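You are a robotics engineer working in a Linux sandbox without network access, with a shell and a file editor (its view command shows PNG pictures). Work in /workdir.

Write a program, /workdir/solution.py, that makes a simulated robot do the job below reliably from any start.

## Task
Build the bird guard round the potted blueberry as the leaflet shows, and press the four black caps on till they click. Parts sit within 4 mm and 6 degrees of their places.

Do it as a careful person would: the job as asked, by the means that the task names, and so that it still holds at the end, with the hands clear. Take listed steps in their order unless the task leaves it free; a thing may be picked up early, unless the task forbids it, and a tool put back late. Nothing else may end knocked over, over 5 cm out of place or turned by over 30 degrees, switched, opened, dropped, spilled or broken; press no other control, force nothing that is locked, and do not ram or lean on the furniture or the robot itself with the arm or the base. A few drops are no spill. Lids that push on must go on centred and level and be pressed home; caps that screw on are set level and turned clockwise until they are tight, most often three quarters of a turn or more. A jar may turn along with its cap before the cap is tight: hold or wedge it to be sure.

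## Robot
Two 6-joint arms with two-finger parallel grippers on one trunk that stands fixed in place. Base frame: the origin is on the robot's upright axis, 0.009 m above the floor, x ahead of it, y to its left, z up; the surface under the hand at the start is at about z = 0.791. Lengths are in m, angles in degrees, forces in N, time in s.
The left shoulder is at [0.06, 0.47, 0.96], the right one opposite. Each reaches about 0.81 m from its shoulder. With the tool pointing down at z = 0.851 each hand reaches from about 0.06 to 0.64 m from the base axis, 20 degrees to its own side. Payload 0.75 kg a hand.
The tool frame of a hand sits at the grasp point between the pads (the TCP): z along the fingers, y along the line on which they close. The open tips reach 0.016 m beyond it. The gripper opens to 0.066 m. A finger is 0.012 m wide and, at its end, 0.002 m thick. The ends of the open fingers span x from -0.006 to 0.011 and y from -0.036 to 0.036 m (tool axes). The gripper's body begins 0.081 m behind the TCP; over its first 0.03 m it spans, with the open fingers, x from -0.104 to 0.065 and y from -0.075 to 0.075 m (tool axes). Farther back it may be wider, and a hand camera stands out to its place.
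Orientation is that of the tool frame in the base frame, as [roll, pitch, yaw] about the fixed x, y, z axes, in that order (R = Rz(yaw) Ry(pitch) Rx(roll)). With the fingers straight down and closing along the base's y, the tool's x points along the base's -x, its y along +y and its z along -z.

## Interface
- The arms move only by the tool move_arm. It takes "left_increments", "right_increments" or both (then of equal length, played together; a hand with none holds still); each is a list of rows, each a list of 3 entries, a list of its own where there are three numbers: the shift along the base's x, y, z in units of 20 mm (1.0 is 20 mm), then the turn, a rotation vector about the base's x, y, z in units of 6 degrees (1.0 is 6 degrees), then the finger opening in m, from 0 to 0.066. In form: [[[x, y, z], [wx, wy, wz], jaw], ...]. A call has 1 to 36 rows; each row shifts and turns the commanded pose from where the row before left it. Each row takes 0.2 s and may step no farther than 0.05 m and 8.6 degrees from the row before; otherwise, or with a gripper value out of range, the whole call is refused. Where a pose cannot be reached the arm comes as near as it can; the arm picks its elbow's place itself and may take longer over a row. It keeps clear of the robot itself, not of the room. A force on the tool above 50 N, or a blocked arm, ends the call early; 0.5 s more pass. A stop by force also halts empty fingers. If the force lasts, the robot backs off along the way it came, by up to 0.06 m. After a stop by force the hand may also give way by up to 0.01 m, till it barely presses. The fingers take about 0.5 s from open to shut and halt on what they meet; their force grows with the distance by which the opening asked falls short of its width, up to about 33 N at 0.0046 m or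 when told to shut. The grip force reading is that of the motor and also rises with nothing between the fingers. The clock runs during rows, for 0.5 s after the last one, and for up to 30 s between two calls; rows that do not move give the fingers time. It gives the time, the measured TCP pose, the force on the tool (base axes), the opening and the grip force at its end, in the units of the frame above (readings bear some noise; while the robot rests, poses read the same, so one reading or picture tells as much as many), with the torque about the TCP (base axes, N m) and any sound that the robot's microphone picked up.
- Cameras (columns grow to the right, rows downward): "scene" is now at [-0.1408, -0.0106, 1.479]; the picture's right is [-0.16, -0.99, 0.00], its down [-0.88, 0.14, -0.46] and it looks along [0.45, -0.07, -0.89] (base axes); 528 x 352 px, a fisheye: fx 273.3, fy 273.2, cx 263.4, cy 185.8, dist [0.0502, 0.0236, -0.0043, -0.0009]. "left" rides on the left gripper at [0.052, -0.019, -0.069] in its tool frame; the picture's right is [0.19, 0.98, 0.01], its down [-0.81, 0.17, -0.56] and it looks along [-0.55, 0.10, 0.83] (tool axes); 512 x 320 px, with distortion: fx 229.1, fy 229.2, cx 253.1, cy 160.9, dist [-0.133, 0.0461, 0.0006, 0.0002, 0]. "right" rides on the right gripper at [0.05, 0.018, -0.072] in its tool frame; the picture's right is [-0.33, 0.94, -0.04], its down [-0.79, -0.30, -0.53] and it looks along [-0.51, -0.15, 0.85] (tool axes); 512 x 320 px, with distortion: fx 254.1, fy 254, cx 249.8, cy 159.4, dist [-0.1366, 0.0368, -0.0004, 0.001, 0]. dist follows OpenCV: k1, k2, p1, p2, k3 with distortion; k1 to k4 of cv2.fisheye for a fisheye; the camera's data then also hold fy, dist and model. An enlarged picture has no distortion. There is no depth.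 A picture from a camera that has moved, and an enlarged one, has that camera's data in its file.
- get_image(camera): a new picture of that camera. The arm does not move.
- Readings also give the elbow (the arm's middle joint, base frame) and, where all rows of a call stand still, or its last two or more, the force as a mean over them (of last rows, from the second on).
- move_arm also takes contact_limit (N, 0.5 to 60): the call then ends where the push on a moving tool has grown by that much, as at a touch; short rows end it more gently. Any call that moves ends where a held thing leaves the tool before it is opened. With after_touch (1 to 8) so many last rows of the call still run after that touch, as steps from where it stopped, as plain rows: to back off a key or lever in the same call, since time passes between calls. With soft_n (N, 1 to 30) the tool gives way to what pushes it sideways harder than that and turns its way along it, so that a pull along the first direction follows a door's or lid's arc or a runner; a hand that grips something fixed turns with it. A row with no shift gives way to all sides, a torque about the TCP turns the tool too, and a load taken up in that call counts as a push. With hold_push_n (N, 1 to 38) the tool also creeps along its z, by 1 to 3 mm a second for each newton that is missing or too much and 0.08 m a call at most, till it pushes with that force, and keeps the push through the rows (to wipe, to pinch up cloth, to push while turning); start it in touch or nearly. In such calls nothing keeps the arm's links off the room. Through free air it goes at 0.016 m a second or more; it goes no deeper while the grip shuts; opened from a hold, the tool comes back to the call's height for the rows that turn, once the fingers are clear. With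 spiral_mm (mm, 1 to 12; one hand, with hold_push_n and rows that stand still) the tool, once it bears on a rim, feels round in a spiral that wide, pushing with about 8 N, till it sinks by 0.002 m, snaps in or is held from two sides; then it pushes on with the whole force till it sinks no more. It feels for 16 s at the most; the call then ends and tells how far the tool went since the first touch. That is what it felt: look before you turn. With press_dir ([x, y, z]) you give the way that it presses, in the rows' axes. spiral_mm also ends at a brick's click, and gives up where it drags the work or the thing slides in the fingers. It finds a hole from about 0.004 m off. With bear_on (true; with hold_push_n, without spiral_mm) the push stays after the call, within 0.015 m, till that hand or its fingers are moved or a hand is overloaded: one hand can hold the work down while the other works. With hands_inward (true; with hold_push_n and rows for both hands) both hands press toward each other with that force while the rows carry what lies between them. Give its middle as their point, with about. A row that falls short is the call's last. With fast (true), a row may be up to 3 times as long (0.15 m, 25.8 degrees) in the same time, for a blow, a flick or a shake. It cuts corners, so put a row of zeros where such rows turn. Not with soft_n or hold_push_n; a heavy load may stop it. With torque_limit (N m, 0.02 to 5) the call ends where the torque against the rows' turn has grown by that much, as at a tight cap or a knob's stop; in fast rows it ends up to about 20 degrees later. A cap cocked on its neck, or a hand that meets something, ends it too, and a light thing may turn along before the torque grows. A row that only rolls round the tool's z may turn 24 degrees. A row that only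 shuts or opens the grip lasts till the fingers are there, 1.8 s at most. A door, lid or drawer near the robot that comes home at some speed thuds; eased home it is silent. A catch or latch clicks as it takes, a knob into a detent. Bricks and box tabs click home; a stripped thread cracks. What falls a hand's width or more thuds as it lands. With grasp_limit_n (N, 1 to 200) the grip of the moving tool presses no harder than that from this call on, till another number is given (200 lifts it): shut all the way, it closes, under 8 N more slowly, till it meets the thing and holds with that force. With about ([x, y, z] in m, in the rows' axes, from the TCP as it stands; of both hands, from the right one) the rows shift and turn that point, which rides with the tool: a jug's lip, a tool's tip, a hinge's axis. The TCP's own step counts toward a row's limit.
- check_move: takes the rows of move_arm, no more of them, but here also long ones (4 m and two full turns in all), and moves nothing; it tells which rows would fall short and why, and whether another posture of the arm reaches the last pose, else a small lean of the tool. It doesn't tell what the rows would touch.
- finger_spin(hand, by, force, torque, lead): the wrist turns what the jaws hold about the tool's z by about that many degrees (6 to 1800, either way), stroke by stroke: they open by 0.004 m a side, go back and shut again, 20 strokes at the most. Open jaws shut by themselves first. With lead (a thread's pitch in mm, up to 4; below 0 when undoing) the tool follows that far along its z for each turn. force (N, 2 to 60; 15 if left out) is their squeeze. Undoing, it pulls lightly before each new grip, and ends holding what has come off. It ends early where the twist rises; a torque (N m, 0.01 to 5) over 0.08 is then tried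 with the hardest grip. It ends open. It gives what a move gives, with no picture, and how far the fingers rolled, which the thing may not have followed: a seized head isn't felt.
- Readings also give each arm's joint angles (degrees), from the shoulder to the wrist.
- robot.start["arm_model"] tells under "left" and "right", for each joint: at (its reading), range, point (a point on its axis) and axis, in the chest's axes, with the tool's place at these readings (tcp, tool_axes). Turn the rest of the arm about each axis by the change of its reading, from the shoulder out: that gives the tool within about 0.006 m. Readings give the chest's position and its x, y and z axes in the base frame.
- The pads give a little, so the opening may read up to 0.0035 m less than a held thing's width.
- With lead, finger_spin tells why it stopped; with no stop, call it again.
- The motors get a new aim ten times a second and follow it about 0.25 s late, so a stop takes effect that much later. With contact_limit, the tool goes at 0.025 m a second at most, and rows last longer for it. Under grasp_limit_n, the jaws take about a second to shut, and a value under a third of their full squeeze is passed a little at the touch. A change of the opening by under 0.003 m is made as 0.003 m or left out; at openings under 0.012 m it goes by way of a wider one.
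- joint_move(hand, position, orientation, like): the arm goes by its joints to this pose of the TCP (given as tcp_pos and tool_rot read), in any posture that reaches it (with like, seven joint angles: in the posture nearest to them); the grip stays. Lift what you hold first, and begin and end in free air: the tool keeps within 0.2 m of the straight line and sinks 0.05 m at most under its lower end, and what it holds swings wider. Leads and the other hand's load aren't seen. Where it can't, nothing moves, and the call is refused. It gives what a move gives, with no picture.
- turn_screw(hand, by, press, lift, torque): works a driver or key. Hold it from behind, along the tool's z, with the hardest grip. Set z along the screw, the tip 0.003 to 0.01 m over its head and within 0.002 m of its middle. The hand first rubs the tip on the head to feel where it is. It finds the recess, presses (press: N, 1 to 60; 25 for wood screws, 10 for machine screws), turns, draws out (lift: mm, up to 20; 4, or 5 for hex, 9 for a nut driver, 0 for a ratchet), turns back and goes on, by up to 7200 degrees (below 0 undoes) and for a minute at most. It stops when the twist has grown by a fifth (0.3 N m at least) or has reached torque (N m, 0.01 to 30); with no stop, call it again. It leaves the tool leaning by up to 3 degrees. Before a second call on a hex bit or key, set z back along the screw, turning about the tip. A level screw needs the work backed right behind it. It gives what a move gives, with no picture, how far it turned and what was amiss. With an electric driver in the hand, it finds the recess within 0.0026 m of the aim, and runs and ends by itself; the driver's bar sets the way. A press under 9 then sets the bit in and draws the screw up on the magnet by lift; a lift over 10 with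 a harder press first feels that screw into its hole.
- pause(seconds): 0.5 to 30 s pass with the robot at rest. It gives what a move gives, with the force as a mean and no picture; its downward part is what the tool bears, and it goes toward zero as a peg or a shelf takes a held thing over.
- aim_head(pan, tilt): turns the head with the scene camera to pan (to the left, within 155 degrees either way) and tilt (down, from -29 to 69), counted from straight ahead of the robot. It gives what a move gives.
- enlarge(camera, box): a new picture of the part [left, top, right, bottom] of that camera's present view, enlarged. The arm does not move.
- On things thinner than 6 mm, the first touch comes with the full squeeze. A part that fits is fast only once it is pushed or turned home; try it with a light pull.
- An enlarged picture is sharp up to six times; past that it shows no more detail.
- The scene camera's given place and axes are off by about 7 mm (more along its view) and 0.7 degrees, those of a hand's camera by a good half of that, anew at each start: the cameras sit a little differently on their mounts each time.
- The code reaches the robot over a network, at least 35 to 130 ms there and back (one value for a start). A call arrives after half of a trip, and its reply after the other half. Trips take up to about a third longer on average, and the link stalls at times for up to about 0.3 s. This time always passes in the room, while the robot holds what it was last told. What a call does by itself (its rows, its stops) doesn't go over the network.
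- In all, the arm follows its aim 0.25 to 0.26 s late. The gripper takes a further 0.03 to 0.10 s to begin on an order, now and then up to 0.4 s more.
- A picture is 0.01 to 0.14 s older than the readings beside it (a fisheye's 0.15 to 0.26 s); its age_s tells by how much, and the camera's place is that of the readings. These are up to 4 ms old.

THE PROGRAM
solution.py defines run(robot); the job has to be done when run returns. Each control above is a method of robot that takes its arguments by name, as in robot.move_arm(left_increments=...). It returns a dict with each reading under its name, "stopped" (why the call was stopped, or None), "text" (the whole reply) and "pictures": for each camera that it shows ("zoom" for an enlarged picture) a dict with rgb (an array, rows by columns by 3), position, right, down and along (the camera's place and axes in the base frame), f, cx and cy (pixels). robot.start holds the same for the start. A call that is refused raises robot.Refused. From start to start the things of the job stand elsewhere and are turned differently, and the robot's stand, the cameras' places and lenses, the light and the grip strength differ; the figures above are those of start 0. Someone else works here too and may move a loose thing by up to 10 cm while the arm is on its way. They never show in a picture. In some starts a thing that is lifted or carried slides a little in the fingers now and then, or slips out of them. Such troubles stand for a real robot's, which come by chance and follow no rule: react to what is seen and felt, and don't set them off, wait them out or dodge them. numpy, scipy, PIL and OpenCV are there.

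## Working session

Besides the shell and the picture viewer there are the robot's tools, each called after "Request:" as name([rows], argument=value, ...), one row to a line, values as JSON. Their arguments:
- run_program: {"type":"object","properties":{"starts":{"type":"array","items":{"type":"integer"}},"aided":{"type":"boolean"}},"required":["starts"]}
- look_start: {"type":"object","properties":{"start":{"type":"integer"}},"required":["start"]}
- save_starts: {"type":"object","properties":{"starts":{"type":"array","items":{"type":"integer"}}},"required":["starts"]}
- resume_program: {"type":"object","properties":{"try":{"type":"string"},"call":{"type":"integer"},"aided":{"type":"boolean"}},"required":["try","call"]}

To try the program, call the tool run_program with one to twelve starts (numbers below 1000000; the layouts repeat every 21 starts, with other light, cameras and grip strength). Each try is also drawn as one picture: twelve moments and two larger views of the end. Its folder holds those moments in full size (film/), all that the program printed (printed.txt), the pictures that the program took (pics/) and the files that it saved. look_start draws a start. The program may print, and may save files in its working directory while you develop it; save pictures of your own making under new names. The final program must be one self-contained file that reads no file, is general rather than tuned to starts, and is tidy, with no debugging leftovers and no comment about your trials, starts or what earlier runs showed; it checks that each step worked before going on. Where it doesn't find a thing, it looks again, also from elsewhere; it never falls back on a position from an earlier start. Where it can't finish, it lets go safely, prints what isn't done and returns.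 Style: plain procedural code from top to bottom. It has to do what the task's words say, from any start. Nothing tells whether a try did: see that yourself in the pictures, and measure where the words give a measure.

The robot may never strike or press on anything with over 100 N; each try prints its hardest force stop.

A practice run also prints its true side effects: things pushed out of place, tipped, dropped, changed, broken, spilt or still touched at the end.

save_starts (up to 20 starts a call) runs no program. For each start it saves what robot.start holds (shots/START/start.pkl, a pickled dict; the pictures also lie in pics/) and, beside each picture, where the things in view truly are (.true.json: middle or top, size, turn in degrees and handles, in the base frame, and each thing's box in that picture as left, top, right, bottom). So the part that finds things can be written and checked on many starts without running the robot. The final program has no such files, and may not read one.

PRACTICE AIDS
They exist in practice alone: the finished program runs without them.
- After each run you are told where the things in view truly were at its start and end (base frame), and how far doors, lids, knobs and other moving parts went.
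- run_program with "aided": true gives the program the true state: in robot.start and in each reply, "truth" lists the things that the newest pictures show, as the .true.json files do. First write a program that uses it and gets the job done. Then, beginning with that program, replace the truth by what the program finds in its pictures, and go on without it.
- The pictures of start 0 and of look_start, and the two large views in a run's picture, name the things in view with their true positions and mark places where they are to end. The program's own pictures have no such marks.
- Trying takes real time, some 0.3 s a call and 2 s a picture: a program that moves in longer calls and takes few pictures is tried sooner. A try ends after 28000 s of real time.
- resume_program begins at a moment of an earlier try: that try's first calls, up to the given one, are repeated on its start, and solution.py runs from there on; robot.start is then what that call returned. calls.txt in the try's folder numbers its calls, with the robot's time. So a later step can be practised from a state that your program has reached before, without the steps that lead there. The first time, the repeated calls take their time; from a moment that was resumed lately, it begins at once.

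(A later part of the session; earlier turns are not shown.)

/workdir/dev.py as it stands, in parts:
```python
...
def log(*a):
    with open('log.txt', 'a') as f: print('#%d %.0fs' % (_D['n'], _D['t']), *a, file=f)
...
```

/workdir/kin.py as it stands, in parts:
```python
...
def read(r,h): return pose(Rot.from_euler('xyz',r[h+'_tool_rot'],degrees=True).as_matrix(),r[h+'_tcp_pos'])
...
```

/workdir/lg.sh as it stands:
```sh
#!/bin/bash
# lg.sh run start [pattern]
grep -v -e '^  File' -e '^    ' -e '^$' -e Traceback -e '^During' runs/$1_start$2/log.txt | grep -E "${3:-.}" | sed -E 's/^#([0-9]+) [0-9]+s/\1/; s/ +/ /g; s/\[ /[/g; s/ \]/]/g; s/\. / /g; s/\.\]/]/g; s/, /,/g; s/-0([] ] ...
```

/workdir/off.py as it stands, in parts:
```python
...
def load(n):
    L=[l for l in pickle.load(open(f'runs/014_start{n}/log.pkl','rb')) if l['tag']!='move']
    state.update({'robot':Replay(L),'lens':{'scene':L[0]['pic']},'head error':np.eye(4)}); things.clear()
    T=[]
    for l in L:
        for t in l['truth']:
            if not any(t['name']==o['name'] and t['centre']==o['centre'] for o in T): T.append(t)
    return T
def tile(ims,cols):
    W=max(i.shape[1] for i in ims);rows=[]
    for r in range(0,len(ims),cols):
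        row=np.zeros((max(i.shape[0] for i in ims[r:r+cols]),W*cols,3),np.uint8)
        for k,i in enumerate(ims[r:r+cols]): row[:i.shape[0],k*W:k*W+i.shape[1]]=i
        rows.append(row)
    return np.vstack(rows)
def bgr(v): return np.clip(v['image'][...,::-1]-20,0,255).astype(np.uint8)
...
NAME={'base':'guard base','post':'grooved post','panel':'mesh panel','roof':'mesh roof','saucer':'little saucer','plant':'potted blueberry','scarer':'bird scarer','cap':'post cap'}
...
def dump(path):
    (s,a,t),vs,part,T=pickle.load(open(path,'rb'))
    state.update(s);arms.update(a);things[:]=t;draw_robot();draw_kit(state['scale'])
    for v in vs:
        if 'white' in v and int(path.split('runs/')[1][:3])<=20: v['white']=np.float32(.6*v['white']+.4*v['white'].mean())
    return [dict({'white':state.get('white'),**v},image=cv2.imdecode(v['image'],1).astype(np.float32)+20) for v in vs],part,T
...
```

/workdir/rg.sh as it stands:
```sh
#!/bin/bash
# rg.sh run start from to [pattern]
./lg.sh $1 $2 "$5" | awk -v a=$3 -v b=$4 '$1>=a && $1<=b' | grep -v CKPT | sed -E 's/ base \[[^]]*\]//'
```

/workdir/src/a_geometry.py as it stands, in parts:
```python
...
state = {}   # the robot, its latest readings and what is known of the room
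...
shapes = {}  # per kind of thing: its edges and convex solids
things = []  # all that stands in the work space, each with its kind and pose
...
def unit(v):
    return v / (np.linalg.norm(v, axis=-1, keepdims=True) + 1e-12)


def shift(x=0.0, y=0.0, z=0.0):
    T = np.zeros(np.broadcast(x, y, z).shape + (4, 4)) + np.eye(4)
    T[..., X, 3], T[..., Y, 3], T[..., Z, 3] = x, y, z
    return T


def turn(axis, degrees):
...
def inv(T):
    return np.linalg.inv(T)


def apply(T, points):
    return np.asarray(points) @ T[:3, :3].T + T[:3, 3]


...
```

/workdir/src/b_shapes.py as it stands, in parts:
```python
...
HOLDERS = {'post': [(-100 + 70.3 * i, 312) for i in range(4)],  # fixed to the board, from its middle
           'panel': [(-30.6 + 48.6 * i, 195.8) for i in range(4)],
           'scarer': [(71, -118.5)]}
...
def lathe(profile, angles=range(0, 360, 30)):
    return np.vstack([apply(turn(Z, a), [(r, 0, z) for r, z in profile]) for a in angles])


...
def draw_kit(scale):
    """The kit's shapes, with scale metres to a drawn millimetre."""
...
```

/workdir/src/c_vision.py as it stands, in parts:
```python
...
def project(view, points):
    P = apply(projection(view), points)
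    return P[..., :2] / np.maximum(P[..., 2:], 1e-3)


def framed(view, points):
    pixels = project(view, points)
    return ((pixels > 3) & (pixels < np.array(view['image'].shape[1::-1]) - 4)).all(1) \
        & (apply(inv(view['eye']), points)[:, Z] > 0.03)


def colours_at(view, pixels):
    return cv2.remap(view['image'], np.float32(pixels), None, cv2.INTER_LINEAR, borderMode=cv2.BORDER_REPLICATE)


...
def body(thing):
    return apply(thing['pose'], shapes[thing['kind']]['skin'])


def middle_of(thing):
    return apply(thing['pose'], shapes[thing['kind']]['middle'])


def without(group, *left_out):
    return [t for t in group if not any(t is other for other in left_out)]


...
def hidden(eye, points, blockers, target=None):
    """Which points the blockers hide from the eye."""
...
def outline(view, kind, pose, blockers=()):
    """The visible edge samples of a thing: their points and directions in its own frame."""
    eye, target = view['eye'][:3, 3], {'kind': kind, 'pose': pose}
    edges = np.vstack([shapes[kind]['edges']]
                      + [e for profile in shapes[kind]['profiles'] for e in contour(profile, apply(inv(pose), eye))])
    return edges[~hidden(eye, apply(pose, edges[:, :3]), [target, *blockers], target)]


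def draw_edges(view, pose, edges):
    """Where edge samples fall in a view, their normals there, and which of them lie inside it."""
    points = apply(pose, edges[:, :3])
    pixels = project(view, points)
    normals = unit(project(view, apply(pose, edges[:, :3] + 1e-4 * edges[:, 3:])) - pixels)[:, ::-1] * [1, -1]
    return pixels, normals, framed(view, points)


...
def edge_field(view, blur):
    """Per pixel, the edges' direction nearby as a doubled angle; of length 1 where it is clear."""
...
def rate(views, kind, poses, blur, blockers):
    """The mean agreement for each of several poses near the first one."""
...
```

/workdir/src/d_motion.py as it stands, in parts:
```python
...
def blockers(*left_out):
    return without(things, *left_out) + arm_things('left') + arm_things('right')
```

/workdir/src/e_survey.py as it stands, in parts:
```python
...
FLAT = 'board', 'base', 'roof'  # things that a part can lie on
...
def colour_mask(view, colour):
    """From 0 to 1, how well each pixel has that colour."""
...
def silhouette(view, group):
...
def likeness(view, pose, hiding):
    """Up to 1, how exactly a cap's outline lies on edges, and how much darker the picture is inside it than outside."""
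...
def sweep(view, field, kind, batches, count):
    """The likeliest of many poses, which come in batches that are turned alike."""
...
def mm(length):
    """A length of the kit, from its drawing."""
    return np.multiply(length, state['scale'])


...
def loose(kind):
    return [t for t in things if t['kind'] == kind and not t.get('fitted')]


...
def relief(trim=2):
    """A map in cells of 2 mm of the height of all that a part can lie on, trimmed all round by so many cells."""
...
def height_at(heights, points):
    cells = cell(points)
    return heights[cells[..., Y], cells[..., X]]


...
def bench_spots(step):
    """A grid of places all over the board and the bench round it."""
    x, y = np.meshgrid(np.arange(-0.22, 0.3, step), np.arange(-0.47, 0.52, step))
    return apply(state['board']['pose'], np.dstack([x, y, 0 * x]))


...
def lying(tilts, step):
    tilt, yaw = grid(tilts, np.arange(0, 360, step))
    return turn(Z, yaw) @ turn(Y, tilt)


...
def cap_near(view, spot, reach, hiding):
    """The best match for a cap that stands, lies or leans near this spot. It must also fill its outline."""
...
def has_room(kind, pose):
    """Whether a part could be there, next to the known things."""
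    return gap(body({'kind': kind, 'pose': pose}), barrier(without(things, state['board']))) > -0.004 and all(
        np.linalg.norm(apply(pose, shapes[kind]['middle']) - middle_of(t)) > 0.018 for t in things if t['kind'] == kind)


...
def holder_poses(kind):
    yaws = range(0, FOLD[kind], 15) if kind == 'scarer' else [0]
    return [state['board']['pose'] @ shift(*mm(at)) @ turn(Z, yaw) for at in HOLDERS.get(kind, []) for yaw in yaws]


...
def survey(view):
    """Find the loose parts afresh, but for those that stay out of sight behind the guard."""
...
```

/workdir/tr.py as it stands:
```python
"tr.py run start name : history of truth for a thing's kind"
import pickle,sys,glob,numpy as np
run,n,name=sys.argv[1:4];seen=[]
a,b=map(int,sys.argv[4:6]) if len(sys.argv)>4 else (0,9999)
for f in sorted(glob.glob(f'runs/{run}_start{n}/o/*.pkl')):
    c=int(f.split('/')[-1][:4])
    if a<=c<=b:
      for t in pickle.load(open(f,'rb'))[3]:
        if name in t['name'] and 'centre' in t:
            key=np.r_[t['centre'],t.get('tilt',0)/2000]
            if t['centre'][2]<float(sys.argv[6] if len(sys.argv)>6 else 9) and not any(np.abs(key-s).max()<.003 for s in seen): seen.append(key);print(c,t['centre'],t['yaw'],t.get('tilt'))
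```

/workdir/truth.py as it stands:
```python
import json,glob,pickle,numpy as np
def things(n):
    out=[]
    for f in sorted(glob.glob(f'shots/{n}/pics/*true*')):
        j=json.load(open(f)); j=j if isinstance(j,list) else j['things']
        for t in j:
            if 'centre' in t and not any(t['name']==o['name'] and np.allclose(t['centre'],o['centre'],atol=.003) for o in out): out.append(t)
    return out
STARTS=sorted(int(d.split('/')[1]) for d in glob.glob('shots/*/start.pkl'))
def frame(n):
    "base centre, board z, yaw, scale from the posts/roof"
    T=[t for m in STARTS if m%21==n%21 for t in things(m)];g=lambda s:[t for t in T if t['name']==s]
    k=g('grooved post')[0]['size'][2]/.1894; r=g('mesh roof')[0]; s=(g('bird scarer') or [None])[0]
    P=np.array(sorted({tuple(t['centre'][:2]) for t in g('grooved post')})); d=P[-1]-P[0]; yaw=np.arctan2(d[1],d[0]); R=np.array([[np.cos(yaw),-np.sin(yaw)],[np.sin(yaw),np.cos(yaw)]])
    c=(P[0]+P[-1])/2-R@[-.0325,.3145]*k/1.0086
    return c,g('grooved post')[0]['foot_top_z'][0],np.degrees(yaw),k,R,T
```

```bash
cd /workdir && W=150 ./rg.sh 021 46 508 1110 '!!|SETBACK|plan|took|survey' | cut -c1-130 | head -70; grep -h "took.*cap" runs/02[01]_*/log.txt | awk '{print $9}' | sort -n | uniq -c | awk '{printf "%s:%s ", $2,$1}'
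```

```text
508 plan right seat 0.0 grip [-6.6 -0.9 32.3] t55 [[42,36,59,-7,31,8]]
532 !! stopped in row 3 (right hand): the force on the tool passed its limit at 50 N (the readings are from after the stop); the c
535 plan right seat 0.1 grip [-5.9 0 30.3] t55 [[41,37,57,-4,31,4],[41,37,57,-4,31,4]]
543 took right cap True width 23.7 21.1 [0 0.2 -0.5 0.1 0.2 0.2]
544 plan right seat 0.1 grip [-5.9 0.2 29.8] t55 [[41,37,57,-3,31,3]]
569 !! stopped in row 3 (right hand): the force on the tool passed its limit at 52 N (the readings are from after the stop); the c
572 plan right seat 0.1 grip [-5.9 0 30.3] t55 [[41,37,57,-4,31,4],[41,37,57,-4,31,4]]
581 took right cap True width 23.7 21.1 [-0.6 0.6 2.1 -0.1 -0.1 0.2]
582 plan right seat 0.1 grip [-6.5 0.6 32.4] t55 [[41,37,57,-4,31,4]]
597 !! None ['heard: snap']
598 !! None ['heard: pop']
600 !! None ['heard: snap']
600 plan left seat 1.2 grip [-7.4 0 29.1] t65 [[16,15,123,-28,30,-144],[67,35,66,-67,54,86]]
608 took left cap True width 23.9 20.8 [0.4 -0.6 1 -0.2 -0.3 -0.1]
609 plan left seat 0.5 grip [-6.9 -0.6 30.2] t65 [[45,25,83,71,25,-80]]
638 plan right seat 0.0 grip [-4.2 0 31.2] t45 [[37,25,72,40,59,-66],[37,25,72,40,59,-67]]
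645 took right cap True width 23.9 20.9 [0.7 -0.5 1.7 0 -0.2 -0.2]
646 plan right seat 0.0 grip [-3.6 -0.5 32.8] t45 [[37,25,72,40,59,-66]]
677 plan right seat 0.0 grip [-4.2 0 31.2] t45 [[36,26,71,41,59,-67],[37,25,72,40,59,-66]]
684 took right cap True width 23.7 21.2 [0.1 0 1.7 0 -0.3 -0.2]
685 plan right seat 0.0 grip [-4.2 0 32.8] t45 [[37,25,72,41,59,-66]]
712 plan right seat 0.0 grip [-4.2 0 31.2] t45 [[36,26,71,41,60,-68],[37,25,72,40,59,-66]]
721 took right cap True width 23.9 20.8 [0.2 0.2 1 -0.1 -0.1 0.2]
722 plan right seat 0.0 grip [-4 0.2 32.2] t45 [[37,25,72,40,59,-66]]
747 plan right seat 0.0 grip [-4.2 0 31.2] t45 [[36,26,71,41,59,-67],[37,25,72,40,59,-66]]
756 took right cap True width 23.7 20.7 [0.2 -0.1 -1 0.1 0 -0.1]
757 plan right seat 0.0 grip [-4 -0.1 30.1] t45 [[37,25,72,40,59,-66]]
785 plan right seat 0.0 grip [-4.2 0 31.2] t45 [[36,26,71,41,59,-67],[36,26,71,41,59,-67]]
792 took right cap True width 23.7 21.3 [0.6 0.4 0 0 0.1 -0.3]
793 plan right seat 0.0 grip [-3.6 0.4 31.2] t45 [[37,25,71,40,59,-66]]
813 !! None ['heard: snap']
816 plan left seat 1.6 grip [-10.3 0 24.4] t95 [[11,60,38,9,69,-72],[68,30,99,-102,83,130]]
822 took left cap True width 23.7 21.3 [0.1 0.3 -0.3 0.1 0.1 0.2]
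823 plan left seat 0.5 grip [-10.3 0.3 24.1] t95 [[68,30,99,-102,83,129]]
848 plan left seat 0.0 grip [-2.5 0 31.7] t35 [[40,11,89,16,48,-28],[41,11,89,15,48,-27]]
855 took left cap True width 23.9 21.0 [0.4 -0.3 -1.2 -0.4 0.2 -0.2]
856 plan left seat 0.0 grip [-2.1 -0.3 30.6] t35 [[40,11,89,16,48,-27]]
880 !! stopped in row 3 (left hand): the force on the tool passed its limit at 51 N (the readings are from after the stop); the co
883 plan left seat 0.0 grip [-2.5 0 31.7] t35 [[41,11,89,15,48,-27],[40,11,89,15,48,-27]]
893 took left cap True width 23.9 21.0 [0.6 -0.1 -0.6 0 0.3 0]
894 plan left seat 0.0 grip [-1.8 -0.1 31.1] t35 [[41,11,88,15,49,-27]]
922 !! None ['heard: pop']
923 !! None ['heard: snap']
924 plan left seat 0.0 grip [-2.5 0 31.7] t35 [[41,11,89,15,48,-27],[41,11,89,15,48,-27]]
936 took left cap True width 23.9 21.3 [0.3 1.5 1.6 0.4 -0.1 -0.2]
937 plan left seat 0.0 grip [-2.2 1.5 33.4] t35 [[41,11,89,15,48,-27]]
962 plan left seat 0.0 grip [-2.5 0 31.7] t35 [[41,11,89,15,48,-27],[41,11,89,15,48,-27]]
969 took left cap True width 23.9 21.6 [0.5 0.8 0.4 -0.5 -0.1 0.3]
970 plan left seat 0.0 grip [-1.9 0.8 32.1] t35 [[40,11,89,16,48,-27]]
996 plan left seat 0.0 grip [-2.5 0 31.7] t35 [[41,11,89,16,48,-28],[41,10,89,15,48,-27]]
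1005 took left cap True width 23.7 20.6 [-0.1 -0.8 0.6 -0.3 -0.2 0.1]
1006 plan left seat 0.0 grip [-2.5 -0.8 32.3] t35 [[41,10,90,16,48,-27]]
1034 plan left seat 0.0 grip [-2.5 0 31.7] t35 [[41,10,89,15,48,-27],[41,10,89,16,48,-28]]
1042 took left cap True width 23.9 21.0 [-0.4 0.1 0.2 0.4 -0.4 0]
1043 plan left seat 0.0 grip [-2.8 0.1 31.9] t35 [[41,10,90,16,47,-28]]
1062 !! None ['heard: snap']
1065 plan right seat 0.2 grip [3.2 0 66.4] t60 [[29,39,86,92,28,-110],[43,36,55,38,38,-46]]
1072 took right scarer True width 47.1 5.2 [0.6 -0.4 0.9 -0.1 -0.2 -0.4]
1075 plan right seat 0.3 grip [4.1 -0.7 67.2] t59 [[43,37,53,36,40,-44]]
0.0:6 0.1:3 20.6:2 20.7:1 20.8:2 20.9:1 21.0:3 21.1:3 21.2:2 21.3:3 21.6:2 21.8:1 21.9:1 22.0:1 22.1:2 22.2:1 22.3:2 22.4:2 22.5:1 22.7:1 22.8:1 22.9:2 23.0:1 23.1:1 23.2:2 23.9:2 24.5:1 26.8:1 26.9:2 27.1:1 27.5:1 27.7:1 27.9:2 28.2:1 28.4:1 32.5:1 32.7:3 32.8:3 32.9:1 33.0:5 33.1:4 33.2:3 33.3:1 33.4:1 33.5:4 33.6:1 
```

```bash
cd /workdir; cat > t44.py <<'EOF'
"which things moved without having been taken"
import pickle,glob,numpy as np,json,os
for d in sorted(glob.glob('runs/019_*')+glob.glob('runs/02[01]_*')):
    n=d.split('start')[1]; T0=[]
    for f in glob.glob(f'shots/{n}/pics/*.true.json'):
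        j=json.load(open(f)); T0+= j if isinstance(j,list) else j.get('things',[])
    S=sorted(glob.glob(d+'/o/*survey.pkl'))
    if not S or not T0: print(d,'-');continue
    T1=pickle.load(open(S[0],'rb'))[3]
    out=set()
    for t in T0:
        if 'centre' not in t: continue
        c=[np.linalg.norm(np.subtract(u['centre'],t['centre'])) for u in T1 if u['name']==t['name'] and 'centre' in u]
        if c and min(c)>.012: out.add((t['name'],round(min(c)*1000)))
    print(d[5:],out, [l.split('SETBACK')[0][:5]+l.split('SETBACK')[1][4:22] for l in open(d+'/log.txt') if 'SETBACK' in l][:4])
EOF
python3 t44.py; ls capset*
```

```text
019_start12 set() ['#504  roof does not go ', '#590  roof does not go ', '#680 hand can take the ', '#693  cap is not seen w']
019_start15 set() ['#493  cap is not seen w', '#528  cap is not seen w', '#539  cap is not seen w', '#549  cap is not seen w']
019_start16 set() []
runs/019_start19 -
019_start21 set() ['#379  panel is not seen', '#390  panel is not seen', '#400  panel is not seen', '#410  panel is not seen']
019_start23 set() ['#378  right arm cannot ', '#474  cap is not seen w', '#571  right arm was sto', '#631 hand can take the ']
019_start25 set() ['#441  cap is not seen w', '#550  cap is not seen w', '#590  right arm finds n', '#597  right arm finds n']
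019_start3 set() ['#503  cap is not seen w', '#514  cap is not seen w', '#524  cap is not seen w', '#685  cap is not seen w']
019_start5 set() ['#425  panel does not go', '#433 hand can take the ', '#439 hand can take the ', '#445 hand can take the ']
019_start9 set() ['#409  panel does not go', '#484  left arm cannot g', '#556  panel does not go', '#614  panel does not go']
020_start0 set() []
020_start1 set() ['#298 hand can take the ', '#306 hand can take the ', '#313 hand can take the ', '#320 hand can take the ']
020_start13 set() ['#586 hand can take the ', '#596 hand can take the ', '#603 hand can take the ', '#612 hand can take the ']
020_start14 set() ['#631  left hand missed ', '#638 hand can take the ', '#644 hand can take the ', '#650 hand can take the ']
020_start18 set() []
020_start2 set() ['#164  right arm was sto']
020_start31 set() ['#552  cap is not seen w', '#572  cap has turned in']
020_start4 set() ['#405  roof is not seen ', '#486 loose cap is to be', '#533 loose cap is to be', '#580 loose cap is to be']
020_start6 set() ['#519  cap is not seen w', '#569  cap is not seen w', '#580  cap is not seen w']
020_start7 set() ['#339 hand can take the ', '#347 hand can take the ', '#354 hand can take the ', '#361 hand can take the ']
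021_start22 set() ['#608 loose cap is to be', '#655 loose cap is to be', '#702 loose cap is to be', '#749 loose cap is to be']
021_start24 set() []
021_start30 set() []
021_start32 set() []
021_start34 set() ['#231  left arm was stop', '#373  left arm was stop', '#476 hand can take the ', '#500 hand can take the ']
021_start35 set() ['#117  right arm was sto', '#126  right arm was sto', '#159  plant is not seen', '#189  plant is not seen']
021_start37 set() []
021_start40 set() ['#175 hand can take the ', '#183 hand can take the ', '#190 hand can take the ', '#197 hand can take the ']
021_start41 set() ['#309  panel is not seen', '#320  panel is not seen', '#387  panel is not seen', '#397  panel is not seen']
021_start46 set() []
021_start49 set() ['#605 loose cap is to be', '#652 loose cap is to be', '#696 loose cap is to be', '#743 loose cap is to be']ls: cannot access 'capset*': No such file or directory
```

```bash
cd /workdir && grep -H -E "took .* False|not seen.*'take'" runs/01[5-9]*/log.txt runs/02*/log.txt | grep -v " cap " | cut -c6-110 | head -20; cat > t45.py <<'EOF'
"panels, posts and scarers outside their holders at the start"
exec(open('off.py').read())
for n in sorted(int(p.split('/')[1]) for p in glob.glob('shots/*/start.pkl')):
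    try: c,z,yaw,k,R,T=frame(n)
    except Exception as e: print(n,'?');continue
    draw_kit(k/1000);B=shift(*c,z)@turn(Z,yaw);state['board']={'kind':'board','pose':B@shift(-mm(37.5))};out=set()
    for kind in HOLDERS:
        for t in T:
            if t['name']==NAME[kind]:
                d=min(np.linalg.norm(P[:2,3]-t['centre'][:2]) for P in holder_poses(kind))
                if d>.016 or t.get('tilt',0)>5: out.add((kind,tuple((apply(inv(state['board']['pose']),t['centre'])*1000).round().astype(int).tolist()),t['yaw'],t.get('tilt')))
    if out: print(n,n%21,out)
EOF
python3 t45.py
```

```text
017_start0/log.txt:#401 599s SETBACK the roof is not seen where it should be ['take', 'match']
019_start21/log.txt:#379 578s SETBACK the panel is not seen where it should be ['take', 'match']
019_start21/log.txt:#390 600s SETBACK the panel is not seen where it should be ['take', 'match']
019_start21/log.txt:#400 616s SETBACK the panel is not seen where it should be ['take', 'match']
019_start21/log.txt:#410 633s SETBACK the panel is not seen where it should be ['take', 'match']
019_start21/log.txt:#420 650s SETBACK the panel is not seen where it should be ['take', 'match']
019_start21/log.txt:#430 667s SETBACK the panel is not seen where it should be ['take', 'match']
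019_start5/log.txt:#131 216s took left post False width 42.0 0.0 
019_start5/log.txt:#281 403s took left panel False width 17.6 0.1 
019_start9/log.txt:#137 233s took left post False width 41.8 0.1 
019_start9/log.txt:#216 336s took left post False width 41.5 0.0 
020_start4/log.txt:#405 614s SETBACK the roof is not seen where it should be ['take', 'match']
021_start35/log.txt:#159 282s SETBACK the plant is not seen where it should be ['take', 'match']
021_start35/log.txt:#189 356s SETBACK the plant is not seen where it should be ['take', 'match']
021_start35/log.txt:#247 484s SETBACK the plant is not seen where it should be ['take', 'match']
021_start35/log.txt:#277 557s SETBACK the plant is not seen where it should be ['take', 'match']
021_start35/log.txt:#308 628s SETBACK the plant is not seen where it should be ['take', 'match']
021_start35/log.txt:#338 702s SETBACK the plant is not seen where it should be ['take', 'match']
021_start40/log.txt:#111 220s took right plant False width 66.0 0.0 
021_start41/log.txt:#309 463s SETBACK the panel is not seen where it should be ['take', 'match']
0 0 {('panel', (-49, 185, 71), -73.0, 3)}
21 0 {('panel', (-49, 185, 71), -73.0, 3)}
32 11 {('scarer', (-172, 98, 26), 178.0, 0)}
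42 0 {('panel', (-49, 185, 71), -73.0, 3)}
```

```bash
cd /workdir && python3 tr.py 021 41 "mesh panel" 0 320 0.9; ls shots/41/pics shots/20/pics 2>&1 | head -3; W=140 ./rg.sh 021 41 60 160 'plan|survey|took|!!'; python3 tr.py 021 40 "blueberry" 0 120; W=140 ./rg.sh 021 40 105 113; python3 tr.py 019 21 "mesh panel" 0 400 0.9;
```

```text
65 [0.599, 0.035, 0.874] -95.0 1
65 [0.551, 0.039, 0.874] -95.0 1
65 [0.494, 0.034, 0.874] -97.0 4
65 [0.454, 0.047, 0.874] -95.0 1
153 [0.556, 0.039, 0.874] -95.0 4
153 [0.51, 0.034, 0.858] -95.0 40
ls: cannot access 'shots/20/pics': No such file or directory
shots/41/pics:
000_left.json
65 survey sa86 pl83 ro67 po84 po82 po77 po75 pa76 pa71 pa75 pa70 sc79 ca80 ca79
65 plan right seat 0.3 grip [3 -34.8 24.1] t15 [[27,28,96,7,69,-67],[33,32,88,4,45,75]]
71 took right saucer True width 2.9 13.9 [0.7 -0.1 0.1 0 -0.1 -0.2]
74 plan right seat 0.5 grip [3.2 -34 23.9] t15 [[33,33,88,3,45,76]]
93 plan right seat 0.2 grip [0 0 52.9] t56 [[46,19,128,-58,70,147],[19,37,90,73,53,-115]]
95 match plant r 0.71 [-1.6 1.5 -0.1 0 0 0] err [7.7 -1.8 0.3] lean 0.1/0
98 took right plant True width 52.6 9.6 [1.4 -0.2 0 0.2 -0.2 -0.1]
100 match plant r 0.78 [-0.1 0.1 0 -0.1 -0.1 0] err [7.6 -1.2 0.4] lean 0.3/0
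100 plan right seat 0.1 grip [1.6 -0.1 52.9] t56 [[49,33,98,-82,42,117]]
104 match plant lr 0.62 [0.1 -0.1 0 -0.1 0 0] 
112 match plant slr 0.63 [-0.5 0.1 -0.4 0.2 0.8 0] 
118 match plant slr 0.71 [0.2 0.1 0.4 -0.1 0 0] 
118 plan right seat 1.0 grip [0 0 154.6] t65 [[55,50,52,60,32,-71],[49,41,67,-73,50,94]]
124 took right post True width 21.6 32.6 [0.3 0.4 0.3 -0.2 0 -0.2]
127 plan right seat 0.4 grip [-2.4 0.1 158.7] t65 [[49,41,67,-73,50,94]]
153 plan left hand over 2.1 grip [0 0 74.8] t55 [[51,24,112,-94,37,125],[48,13,93,55,42,-75]]
160 took left post True width 21.6 32.8 [0.5 0.2 -0.8 -0.3 -0.1 0.4]
66 [0.321, -0.314, 0.897] -131.0 0
118 [0.322, -0.314, 0.932] -131.0 0
109 match saucer slr 0.75 [3.6 -0.1 -0.9 -0.2 0 0] 
109 to seat [-2.6 0.1 1.7 0.3 -0.1 0] err [0.9 -0.5 -2.6] lean 0.3/0
109 plan right seat 0.2 grip [0 0 54.9] t56 [[63,14,132,-60,69,145],[38,46,69,65,51,-97]]
111 match plant r 0.68 [6.7 -5.7 -0.2 0 -0.1 0] err [4 -1.9 0.3] lean 0.1/0
111 took right plant False width 66.0 0.0 
111 plan right seat 0.2 grip [0 0 54.9] t56 [[62,14,132,-61,68,145],[38,46,69,65,51,-97]]
113 match plant r 0.72 [1.2 -1 -0.1 0 0 0] err [5.1 -2.8 0.2] lean 0.1/0
65 [0.601, 0.186, 0.874] -86.0 1
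65 [0.552, 0.183, 0.874] -86.0 1
65 [0.503, 0.179, 0.874] -86.0 1
65 [0.439, 0.162, 0.874] -73.0 3
332 [0.442, 0.162, 0.874] -74.0 6
376 [0.481, 0.168, 0.826] -83.0 90
```

```bash
cd /workdir && ls capset*; ls runs/021_start41/o | grep -E "survey|panel" | head -20 | tr '\n' ' '; cat > t46.py <<'EOF'
exec(open('off.py').read())
ims=[]
for f,c in (('runs/021_start41/o/0317_survey.pkl',[.51,.034,.858]),('runs/021_start34/o/0381_survey.pkl',None),('runs/019_start21/o/0407_survey.pkl',[.481,.168,.826])):
    f=sorted(glob.glob(f[:-15]+'*survey.pkl'),key=lambda g:abs(int(g[-15:-11])-int(f[-15:-11])))[0]
    (v,),_,T=dump(f)
    if c is None: c=[t for t in T if t['name']=='mesh panel' and t.get('tilt',0)>50][0];print(c);c=c['centre']
    p=project(v,np.array(c)).astype(int);print(f,p)
    ims.append((255*(bgr(v)[max(0,p[1]-170):p[1]+170,p[0]-170:p[0]+170]/255.)**.7).astype(np.uint8))
cv2.imwrite('v/a.png',tile(ims,3))
EOF
python3 t46.py
```

```text
capset0.pkl
capset1.pkl
0065_survey.jpg 0065_survey.pkl 0309_panel.jpg 0309_panel.pkl 0317_survey.jpg 0317_survey.pkl 0320_panel.jpg 0320_panel.pkl 0327_survey.jpg 0327_survey.pkl 0330_panel.jpg 0330_panel.pkl 0333_panel.jpg 0333_panel.pkl 0339_panel.jpg 0339_panel.pkl 0343_panel.jpg 0343_panel.pkl 0355_panel.jpg 0355_panel.pkl runs/021_start41/o/0317_survey.pkl [731 494]
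{'name': 'mesh panel', 'centre': [0.389, 0.305, 0.815], 'size': [0.127, 0.004, 0.139], 'yaw': -100.0, 'tilt': 90, 'foot_top_z': [0.796, 0.835]}
runs/021_start34/o/0381_survey.pkl [324 645]
runs/019_start21/o/0407_survey.pkl [532 544]
```

View /workdir/v/a.png

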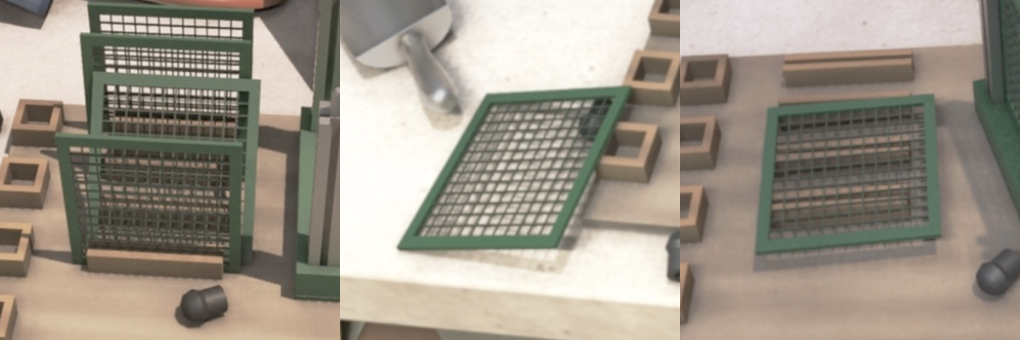

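```bash
cd /workdir && cat > t47.py <<'EOF'
"screening of cap spots by an edge sweep"
exec(open('off.py').read())
S={**pickle.load(open('capset0.pkl','rb')),**pickle.load(open('capset1.pkl','rb'))}
def suspects(view,count,blur=2):
    spots = bench_spots(0.002)
    spots[..., Z] = height_at(relief(), spots) + mm(13)
    mask = colour_mask(view, 'grey') * (1 - silhouette(view, [t for t in blockers() if t['kind'] not in FLAT]))
    mask = cv2.remap(mask, np.float32(project(view, spots)), None, cv2.INTER_LINEAR)
    spots = spots[cv2.blur(mask,(9,9))>0.5]
    tiles = np.unique(spots[:,:2]//0.1,axis=0,return_inverse=True)[1].ravel()
    ways=lying([0,83],15)[23:]@shift(*-shapes['cap']['middle']);field=edge_field(view,blur)
    P=sweep(view,field,'cap',(shift(*spots[tiles==i].T)@w for i in range(tiles.max()+1) for w in ways),600)
    out=[]
    for p in P:
        m=apply(p,shapes['cap']['middle'])
        if all(np.linalg.norm(m-o)>.02 for o in out): out.append(m)
    return out[:count]
for f,(C,DS,R) in sorted(S.items()):
    if not C: continue
    (v,),_,T=dump(f);things[:]=without(things,*loose('cap'));t0=time.time()
    Q=suspects(v,60)
    def rank(L,c):
        if not len(L): return -1
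        d=np.linalg.norm(np.cross(np.array(L)-c,unit(v['eye'][:3,3]-c)),axis=1)<.013
        return int(d.argmax()) if d.any() else -1
    print(f[5:-11].replace('_start','/').replace('/o',''),[rank(DS,c[0]) for c in C],[rank(Q,c[0]) for c in C],'%.0fs'%(time.time()-t0))
EOF
python3 t47.py | sed 's/, /,/g' | paste - - | column -t -s$'\t'
```

```text
bash: column: command not found
```

```bash
cd /workdir && ls t47.py && timeout 560 python3 t47.py | sed 's/, /,/g' | paste - -
```

```text
t47.py
019/12/0064 [4,1,11,0] [3,2,1,0] 4s	019/12/0688 [1,4] [4,1] 3s
019/15/0064 [1,-1,6,10] [0,-1,1,2] 4s	019/15/0501 [0,2] [0,1] 3s
019/16/0065 [3,-1,7,1] [0,-1,1,2] 3s	019/21/0065 [7,4,0,2] [1,2,0,3] 3s
019/21/0407 [8,2,0,3] [2,1,0,3] 3s	019/23/0064 [0,6,11,3] [0,1,3,2] 4s
019/23/0482 [0,3,5,2] [0,2,3,1] 3s	019/25/0065 [8,-1,-1,0] [1,-1,-1,0] 2s
019/25/0449 [2,1,0] [1,2,0] 2s	019/3/0065 [1,0,4] [1,0,2] 3s
019/3/0511 [1,2,0,4] [2,0,1,3] 3s	019/5/0066 [7,9,3,13] [2,0,1,3] 2s
019/9/0066 [1,0,3,4] [0,3,2,1] 3s	020/0/0065 [14,4,0,8] [1,2,0,3] 4s
020/1/0066 [7,0,5,3] [2,0,1,3] 3s	020/13/0066 [0,3,1,-1] [1,0,2,-1] 3s
020/13/0583 [0] [0] 2s	020/14/0065 [4,-1,9,1] [0,-1,2,1] 3s
020/14/0618 [0] [0] 2s	020/18/0065 [0,2,9,-1] [1,2,0,-1] 3s
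020/18/0572 [0] [0] 4s	020/2/0065 [0,2,-1,7] [1,0,2,3] 4s
020/2/0575 [14] [0] 4s	020/31/0064 [-1,-1,4,1] [-1,-1,1,0] 3s
020/31/0483 [0,1,2] [1,0,2] 3s	020/4/0065 [-1,-1,-1,14] [0,-1,-1,2] 2s
020/4/0413 [3,1,0,7] [4,0,1,2] 3s	020/6/0064 [-1,2,-1,-1] [-1,0,-1,-1] 2s
020/6/0483 [0,1,3,2] [2,0,1,3] 3s	020/7/0065 [-1,1,0,-1] [-1,0,1,-1] 3s
021/22/0064 [8,4,7,12] [2,0,1,4] 4s	021/22/0539 [3,0] [1,6] 4s
021/24/0065 [-1,2,0,7] [-1,1,0,2] 4s	021/24/0583 [0] [0] 3s
021/30/0065 [0,1,6,4] [1,2,0,3] 3s	021/30/0566 [0] [0] 2s
021/32/0065 [1,2,4,0] [1,0,3,2] 0s	021/34/0066 [0,2,1,-1] [1,0,2,-1] 3s
021/34/0455 [1,-1,2,0] [0,11,2,1] 2s	021/35/0064 [11,7,1,-1] [1,2,0,-1] 4s
021/37/0065 [1,-1,6,5] [1,-1,0,2] 2s	021/37/0575 [0] [0] 2s
021/40/0066 [5,-1,-1,-1] [0,-1,1,5] 2s	021/41/0065 [3,-1,0] [1,2,0] 3s
021/41/0404 [0,4,-1,1] [3,0,1,2] 3s	021/46/0066 [7,-1,-1,0] [1,-1,-1,0] 1s
021/46/0470 [2,1,0] [0,2,1] 1s	021/49/0064 [-1,22,-1,-1] [-1,0,1,-1] 3s
021/49/0473 [1,14,21,0] [2,0,1,3] 3s	022/22/0583 [1] [0] 0s
022/22/0585 [14] [3] 1s	022/22/0587 [-1] [-1] 1s
022/22/0589 [-1] [-1] 1s	022/22/0593 [-1] [7] 1s
022/22/0595 [-1] [-1] 2s	022/22/0604 [5] [1] 0s
```

```bash
cd /workdir && cat > t48.py <<'EOF'
"features of cap fits at the new suspects"
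src=open('t47.py').read();exec(src[:src.index('for f,(C,DS,R)')])
rows=[]
for f,(C,DS,R) in sorted(S.items())[int(sys.argv[1])::2]:
    (v,),_,T=dump(f);things[:]=without(things,*loose('cap'));hiding=blockers()
    grey=colour_mask(v,'grey');edge_field(v,1);E=v['edges'][...,2];L=np.log(cv2.blur(v['image'],(3,3))/v['white'])
    for rank,spot in enumerate(suspects(v,12)):
        pose,sc=cap_near(v,spot,.006,hiding);cap={'kind':'cap','pose':pose};m=middle_of(cap)
        d=min([np.linalg.norm(np.cross(m-c[0],unit(v['eye'][:3,3]-c[0]))) for c in C]+[1])
        eye=v['eye'][:3,3];P=m+.75*(body(cap)-m);vis=~hidden(eye,P,hiding)&framed(v,P)
        if vis.sum()<3: continue
        px=np.float32(project(v,P[vis]))[None];g=lambda im:cv2.remap(im,px,None,cv2.INTER_LINEAR)[0]
        l=g(L);li=l.mean(1)
        pixels,normals,ins=draw_edges(v,pose,outline(v,'cap',pose,hiding));c=project(v,m);out=np.float32(c+1.35*(pixels-c))[None]
        rows.append((f,rank,d,pose,[sc,rate([v],'cap',pose[None],1,hiding)[0],likeness(v,pose,hiding),vis.mean(),g(grey).mean(),g(E).mean(),li.mean(),li.std(),np.percentile(li,90),np.mean(l[:,0]-l[:,1]),np.mean(l[:,2]-l[:,1]),np.std(l[:,0]-l[:,2]),cv2.remap(grey,out,None,1).mean() if len(pixels) else 0,has_room('cap',pose)]))
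pickle.dump(rows,open('capf%s.pkl'%sys.argv[1],'wb'))
EOF
(OMP_NUM_THREADS=1 python3 t48.py 0 & OMP_NUM_THREADS=1 python3 t48.py 1; wait) 2>&1 | tail -5
cat > t49.py <<'EOF'
exec(open('off.py').read())
rows=pickle.load(open('capf0.pkl','rb'))+pickle.load(open('capf1.pkl','rb'))
F=np.array([r[4] for r in rows]);d=np.array([r[2] for r in rows]);hand=np.array(['search' in r[0] for r in rows])
pos=d<.007;neg=(d>.02)&(F[:,-1]>0)
N='sc edge like vis grey inner light lstd l90 rg bg huestd outgrey room'.split()
print(pos.sum(),neg.sum())
hard=neg&(F[:,0]>.45)
for i,n in enumerate(N): print('%-8s'%n,np.percentile(F[pos,i],[0,3,20,50,80,97,100]),np.percentile(F[hard,i],[0,10,50,90,100]))
print('low positives');[print(rows[i][0][5:-11],F[i]) for i in np.flatnonzero(pos&(F[:,0]<.66))]
print('high negatives');[print(rows[i][0][5:-11],F[i]) for i in np.flatnonzero(neg&(F[:,0]>.57))]
EOF
python3 t49.py
```

```text
153 579
sc       [0.47 0.53 0.69 0.79 0.84 0.87 0.88] [0.45 0.46 0.51 0.58 0.65]
edge     [0.36 0.48 0.67 0.75 0.81 0.85 0.86] [0.17 0.35 0.44 0.51 0.78]
like     [0.45 0.55 0.69 0.8  0.85 0.89 0.91] [0.28 0.45 0.55 0.63 0.74]
vis      [0.46 0.92 1.   1.   1.   1.   1.  ] [0.07 0.99 1.   1.   1.  ]
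grey     [0.58 0.91 0.99 1.   1.   1.   1.  ] [0.2  0.42 0.71 0.98 1.  ]
inner    [0.39 0.46 0.54 0.64 0.69 0.77 0.79] [0.12 0.28 0.43 0.67 0.93]
light    [-1.45 -1.37 -1.23 -1.15 -1.06 -0.93 -0.89] [-2.06 -1.4  -1.07 -0.78 -0.47]
lstd     [0.11 0.13 0.16 0.18 0.21 0.28 0.45] [0.02 0.04 0.12 0.32 0.54]
l90      [-1.2  -1.09 -0.99 -0.89 -0.8  -0.7  -0.53] [-1.97 -1.15 -0.89 -0.57 -0.08]
rg       [-0.15 -0.05 -0.03 -0.01  0.01  0.05  0.11] [-0.14 -0.08  0.02  0.1   0.14]
bg       [-0.11 -0.05 -0.02  0.    0.03  0.04  0.05] [-0.18 -0.11 -0.07  0.02  0.09]
huestd   [0.01 0.01 0.02 0.02 0.03 0.05 0.3 ] [0.01 0.01 0.03 0.1  0.24]
outgrey  [0.   0.05 0.13 0.22 0.4  0.74 0.87] [0.02 0.11 0.25 0.55 0.82]
room     [1. 1. 1. 1. 1. 1. 1.] [1. 1. 1. 1. 1.]
low positives
019_start21/o/0407 [ 0.57  0.55  0.56  1.    1.    0.54 -1.07  0.12 -0.9  -0.04  0.03  0.02  0.27  1.  ]
019_start3/o/0511 [ 0.64  0.49  0.7   1.    1.    0.7  -1.09  0.16 -0.88  0.02 -0.02  0.01  0.17  1.  ]
020_start1/o/0066 [ 0.61  0.64  0.59  1.    0.96  0.66 -0.99  0.18 -0.82  0.01 -0.04  0.02  0.24  1.  ]
020_start6/o/0483 [ 0.64  0.71  0.77  1.    1.    0.64 -1.3   0.16 -1.09  0.01  0.04  0.05  0.19  1.  ]
021_start22/o/0064 [ 0.62  0.65  0.59  1.    1.    0.53 -1.1   0.22 -0.84 -0.03  0.    0.02  0.73  1.  ]
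021_start22/o/0064 [ 0.62  0.65  0.6   1.    0.98  0.49 -1.13  0.21 -0.9  -0.03  0.    0.02  0.62  1.  ]
021_start22/o/0064 [ 0.47  0.51  0.45  1.    0.99  0.62 -1.22  0.24 -0.91 -0.02 -0.01  0.04  0.5   1.  ]
021_start30/o/0065 [ 0.65  0.68  0.62  1.    0.99  0.62 -1.12  0.22 -0.82 -0.02 -0.01  0.03  0.33  1.  ]
021_start32/o/0065 [ 0.57  0.46  0.62  1.    0.8   0.58 -1.18  0.2  -0.93  0.11 -0.08  0.3   0.09  1.  ]
021_start34/o/0455 [ 0.54  0.48  0.56  0.97  0.58  0.68 -1.29  0.17 -1.07 -0.15 -0.11  0.03  0.53  1.  ]
021_start40/o/0066 [ 0.52  0.59  0.48  0.46  1.    0.69 -1.29  0.26 -0.96  0.02 -0.    0.02  0.05  1.  ]
022_start22/o/0585 [ 0.55  0.52  0.56  1.    0.98  0.67 -1.21  0.35 -0.78  0.01 -0.01  0.04  0.77  1.  ]
022_start22/o/0585 [ 0.5   0.36  0.54  1.    0.9   0.65 -1.45  0.45 -0.88  0.03 -0.01  0.05  0.47  1.  ]
019_start15/o/0501 [ 0.63  0.63  0.63  1.    1.    0.76 -1.23  0.23 -0.92 -0.02 -0.    0.04  0.52  1.  ]
019_start25/o/0065 [ 0.6   0.64  0.67  0.91  0.86  0.67 -0.93  0.26 -0.53  0.02 -0.01  0.03  0.05  1.  ]
019_start3/o/0065 [ 0.64  0.48  0.72  1.    1.    0.69 -1.1   0.15 -0.9   0.02 -0.02  0.01  0.18  1.  ]
020_start0/o/0065 [ 0.53  0.58  0.6   1.    1.    0.73 -1.21  0.2  -0.91 -0.02  0.02  0.06  0.14  1.  ]
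020_start4/o/0065 [ 0.51  0.44  0.52  0.62  0.97  0.65 -0.89  0.17 -0.7  -0.01  0.03  0.03  0.21  1.  ]
020_start4/o/0065 [ 0.52  0.38  0.58  0.64  0.97  0.61 -0.92  0.16 -0.71 -0.01  0.02  0.04  0.37  1.  ]
021_start22/o/0539 [ 0.63  0.65  0.6   1.    0.98  0.54 -1.15  0.21 -0.91 -0.03 -0.    0.02  0.62  1.  ]
021_start30/o/0566 [ 0.65  0.69  0.63  1.    0.99  0.64 -1.13  0.21 -0.83 -0.01 -0.01  0.03  0.35  1.  ]
021_start46/o/0066 [ 0.62  0.71  0.56  0.6   0.99  0.72 -0.97  0.18 -0.7   0.03 -0.02  0.03  0.02  1.  ]
022_start22/o/0583 [ 0.66  0.57  0.7   1.    0.91  0.73 -1.18  0.3  -0.66  0.05 -0.03  0.05  0.09  1.  ]
022_start22/o/0604 [ 0.56  0.52  0.55  0.92  0.98  0.61 -1.2   0.36 -0.74 -0.   -0.02  0.04  0.8   1.  ]
high negatives
019_start12/o/0064 [ 0.62  0.47  0.68  1.    0.65  0.34 -1.12  0.05 -1.05 -0.09 -0.07  0.03  0.17  1.  ]
019_start15/o/0064 [ 0.58  0.48  0.63  1.    0.63  0.43 -1.22  0.07 -1.15 -0.09 -0.07  0.02  0.21  1.  ]
020_start1/o/0066 [ 0.6   0.44  0.67  1.    0.8   0.46 -0.99  0.04 -0.93 -0.06 -0.09  0.02  0.19  1.  ]
020_start4/o/0413 [ 0.58  0.42  0.66  1.    0.92  0.3  -1.07  0.04 -1.01 -0.06 -0.03  0.02  0.24  1.  ]
021_start24/o/0065 [ 0.6   0.45  0.67  1.    0.96  0.38 -1.11  0.06 -1.04 -0.06 -0.05  0.02  0.29  1.  ]
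021_start40/o/0066 [ 0.59  0.46  0.65  1.    0.84  0.4  -1.19  0.04 -1.15 -0.08 -0.06  0.01  0.22  1.  ]
021_start41/o/0404 [ 0.57  0.45  0.62  1.    0.74  0.37 -1.16  0.05 -1.1  -0.03 -0.09  0.02  0.22  1.  ]
021_start41/o/0404 [ 0.59  0.48  0.62  0.78  0.8   0.48 -1.05  0.14 -0.83  0.05 -0.08  0.04  0.21  1.  ]
022_start22/o/0585 [ 0.64  0.51  0.68  1.    0.96  0.71 -1.1   0.07 -1.01 -0.03 -0.06  0.03  0.45  1.  ]
022_start22/o/0585 [ 0.63  0.45  0.74  1.    0.96  0.72 -1.1   0.06 -1.   -0.03 -0.06  0.03  0.47  1.  ]
022_start22/o/0589 [ 0.64  0.78  0.55  0.17  0.74  0.67 -1.28  0.05 -1.21 -0.07 -0.04  0.02  0.11  1.  ]
022_start22/o/0593 [ 0.6   0.41  0.68  1.    0.98  0.45 -1.65  0.12 -1.52  0.02 -0.05  0.04  0.67  1.  ]
022_start22/o/0597 [ 0.65  0.51  0.72  0.99  0.57  0.71 -1.51  0.34 -0.87  0.09 -0.1   0.05  0.46  1.  ]
019_start12/o/0688 [ 0.6   0.52  0.55  1.    0.39  0.62 -1.26  0.28 -0.74  0.11 -0.13  0.09  0.22  1.  ]
019_start23/o/0064 [ 0.58  0.5   0.6   1.    0.82  0.46 -1.09  0.17 -0.92 -0.05 -0.08  0.02  0.26  1.  ]
019_start25/o/0065 [ 0.6   0.42  0.62  1.    0.67  0.72 -1.1   0.14 -0.93  0.05 -0.1   0.06  0.17  1.  ]
020_start4/o/0065 [ 0.58  0.44  0.63  1.    0.89  0.29 -1.03  0.03 -0.97 -0.07 -0.03  0.01  0.25  1.  ]
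021_start22/o/0539 [ 0.59  0.62  0.54  1.    0.2   0.59 -1.24  0.45 -0.67  0.13 -0.11  0.05  0.21  1.  ]
021_start24/o/0583 [ 0.58  0.42  0.65  1.    0.94  0.38 -1.12  0.06 -1.04 -0.05 -0.05  0.02  0.3   1.  ]
021_start41/o/0065 [ 0.61  0.47  0.66  1.    0.32  0.61 -1.42  0.2  -1.19  0.12 -0.12  0.08  0.23  1.  ]
021_start41/o/0065 [ 0.58  0.49  0.61  1.    0.76  0.41 -1.17  0.04 -1.11 -0.03 -0.09  0.01  0.21  1.  ]
021_start41/o/0065 [ 0.6   0.46  0.66  1.    0.72  0.45 -1.15  0.07 -1.09 -0.02 -0.09  0.03  0.21  1.  ]
022_start22/o/0583 [ 0.6   0.46  0.68  1.    0.82  0.89 -1.98  0.21 -1.6   0.07  0.01  0.07  0.49  1.  ]
022_start22/o/0591 [ 0.58  0.64  0.52  0.96  0.96  0.35 -1.25  0.22 -0.95  0.07  0.05  0.02  0.15  1.  ]
022_start22/o/0599 [ 0.63  0.51  0.68  1.    0.48  0.47 -1.12  0.07 -1.01  0.09 -0.11  0.02  0.24  1.  ]
```

```bash
cd /workdir && cat > t50.py <<'EOF'
exec(open('t49.py').read().split("print(pos.sum")[0])
last=None;G=[]
prof=np.array([(10.1,2),(10.1,6),(10.1,10),(10.1,14),(12.8,21),(12.3,23.5),(11.4,25.4),(8.4,28.9),(4.6,31.2)])
for f,rank,dd,pose,x in rows:
    if f!=last: (v,),_,T=dump(f);things[:]=without(things,*loose('cap'));hiding=blockers();last=f
    P0=lathe(prof,range(0,360,15));Nn=unit(P0-np.minimum(P0,19.5)*[0,0,1])@pose[:3,:3].T;P=apply(pose,mm(P0));eye=v['eye'][:3,3];ray=unit(eye-P[0])
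    vis=(Nn@ray>.45)&~hidden(eye,P,hiding)&framed(v,P)
    if vis.sum()<8: G.append(np.zeros(9));continue
    l=np.log(colours_at(v,project(v,P[vis])[None])[0]/v['white']);li=l.mean(1);n=Nn[vis]
    c=np.linalg.lstsq(np.c_[n,np.ones(len(n))],li,rcond=None)[0]
    hue=np.abs(l-l[:,1:2]).max(1)
    G.append([*c,np.std(li-n@c[:3]),np.corrcoef(li,n[:,2])[0,1],np.cov(li,n[:,2])[0,1]/n[:,2].var(),np.mean(np.minimum(hue,.15)),np.std(n@c[:3])])
G=np.array(G);pickle.dump(G,open('capg.pkl','wb'));hard=neg&(F[:,0]>.45)
for i,n in enumerate('lx ly lz c res corr slope hue expl'.split()): print('%-8s'%n,np.percentile(G[pos,i],[0,3,20,50,80,97,100]),np.percentile(G[hard,i],[0,3,10,50,90,97,100]))
EOF
python3 t50.py
```

```text
lx       [-0.55 -0.5  -0.38 -0.23 -0.07  0.56  1.13] [-9.39 -0.49 -0.17  0.06  0.44  0.72  1.31]
ly       [-1.47 -0.39 -0.18 -0.07  0.04  0.29  1.37] [-1.05 -0.48 -0.23 -0.01  0.29  0.61  2.21]
lz       [-0.43 -0.03  0.44  0.63  0.77  0.92  1.05] [-2.12 -0.78 -0.42 -0.06  0.14  0.45  0.97]
c        [-2.09 -1.96 -1.77 -1.64 -1.47 -0.62  0.09] [-6.66 -1.75 -1.29 -0.92 -0.48 -0.09  2.09]
res      [0.02 0.05 0.07 0.09 0.12 0.17 0.28] [0.   0.02 0.04 0.12 0.28 0.35 0.45]
corr     [-0.44  0.09  0.53  0.68  0.82  0.92  0.94] [-0.9  -0.75 -0.48 -0.08  0.51  0.6   0.82]
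slope    [-0.46  0.07  0.27  0.44  0.58  0.86 55.54] [-1.99 -0.52 -0.31 -0.02  0.25  0.59  2.01]
hue      [0.02 0.02 0.02 0.03 0.05 0.07 0.1 ] [0.   0.02 0.04 0.08 0.12 0.12 0.13]
expl     [0.02 0.06 0.11 0.14 0.19 0.24 0.35] [0.   0.01 0.02 0.08 0.21 0.29 0.43]
```

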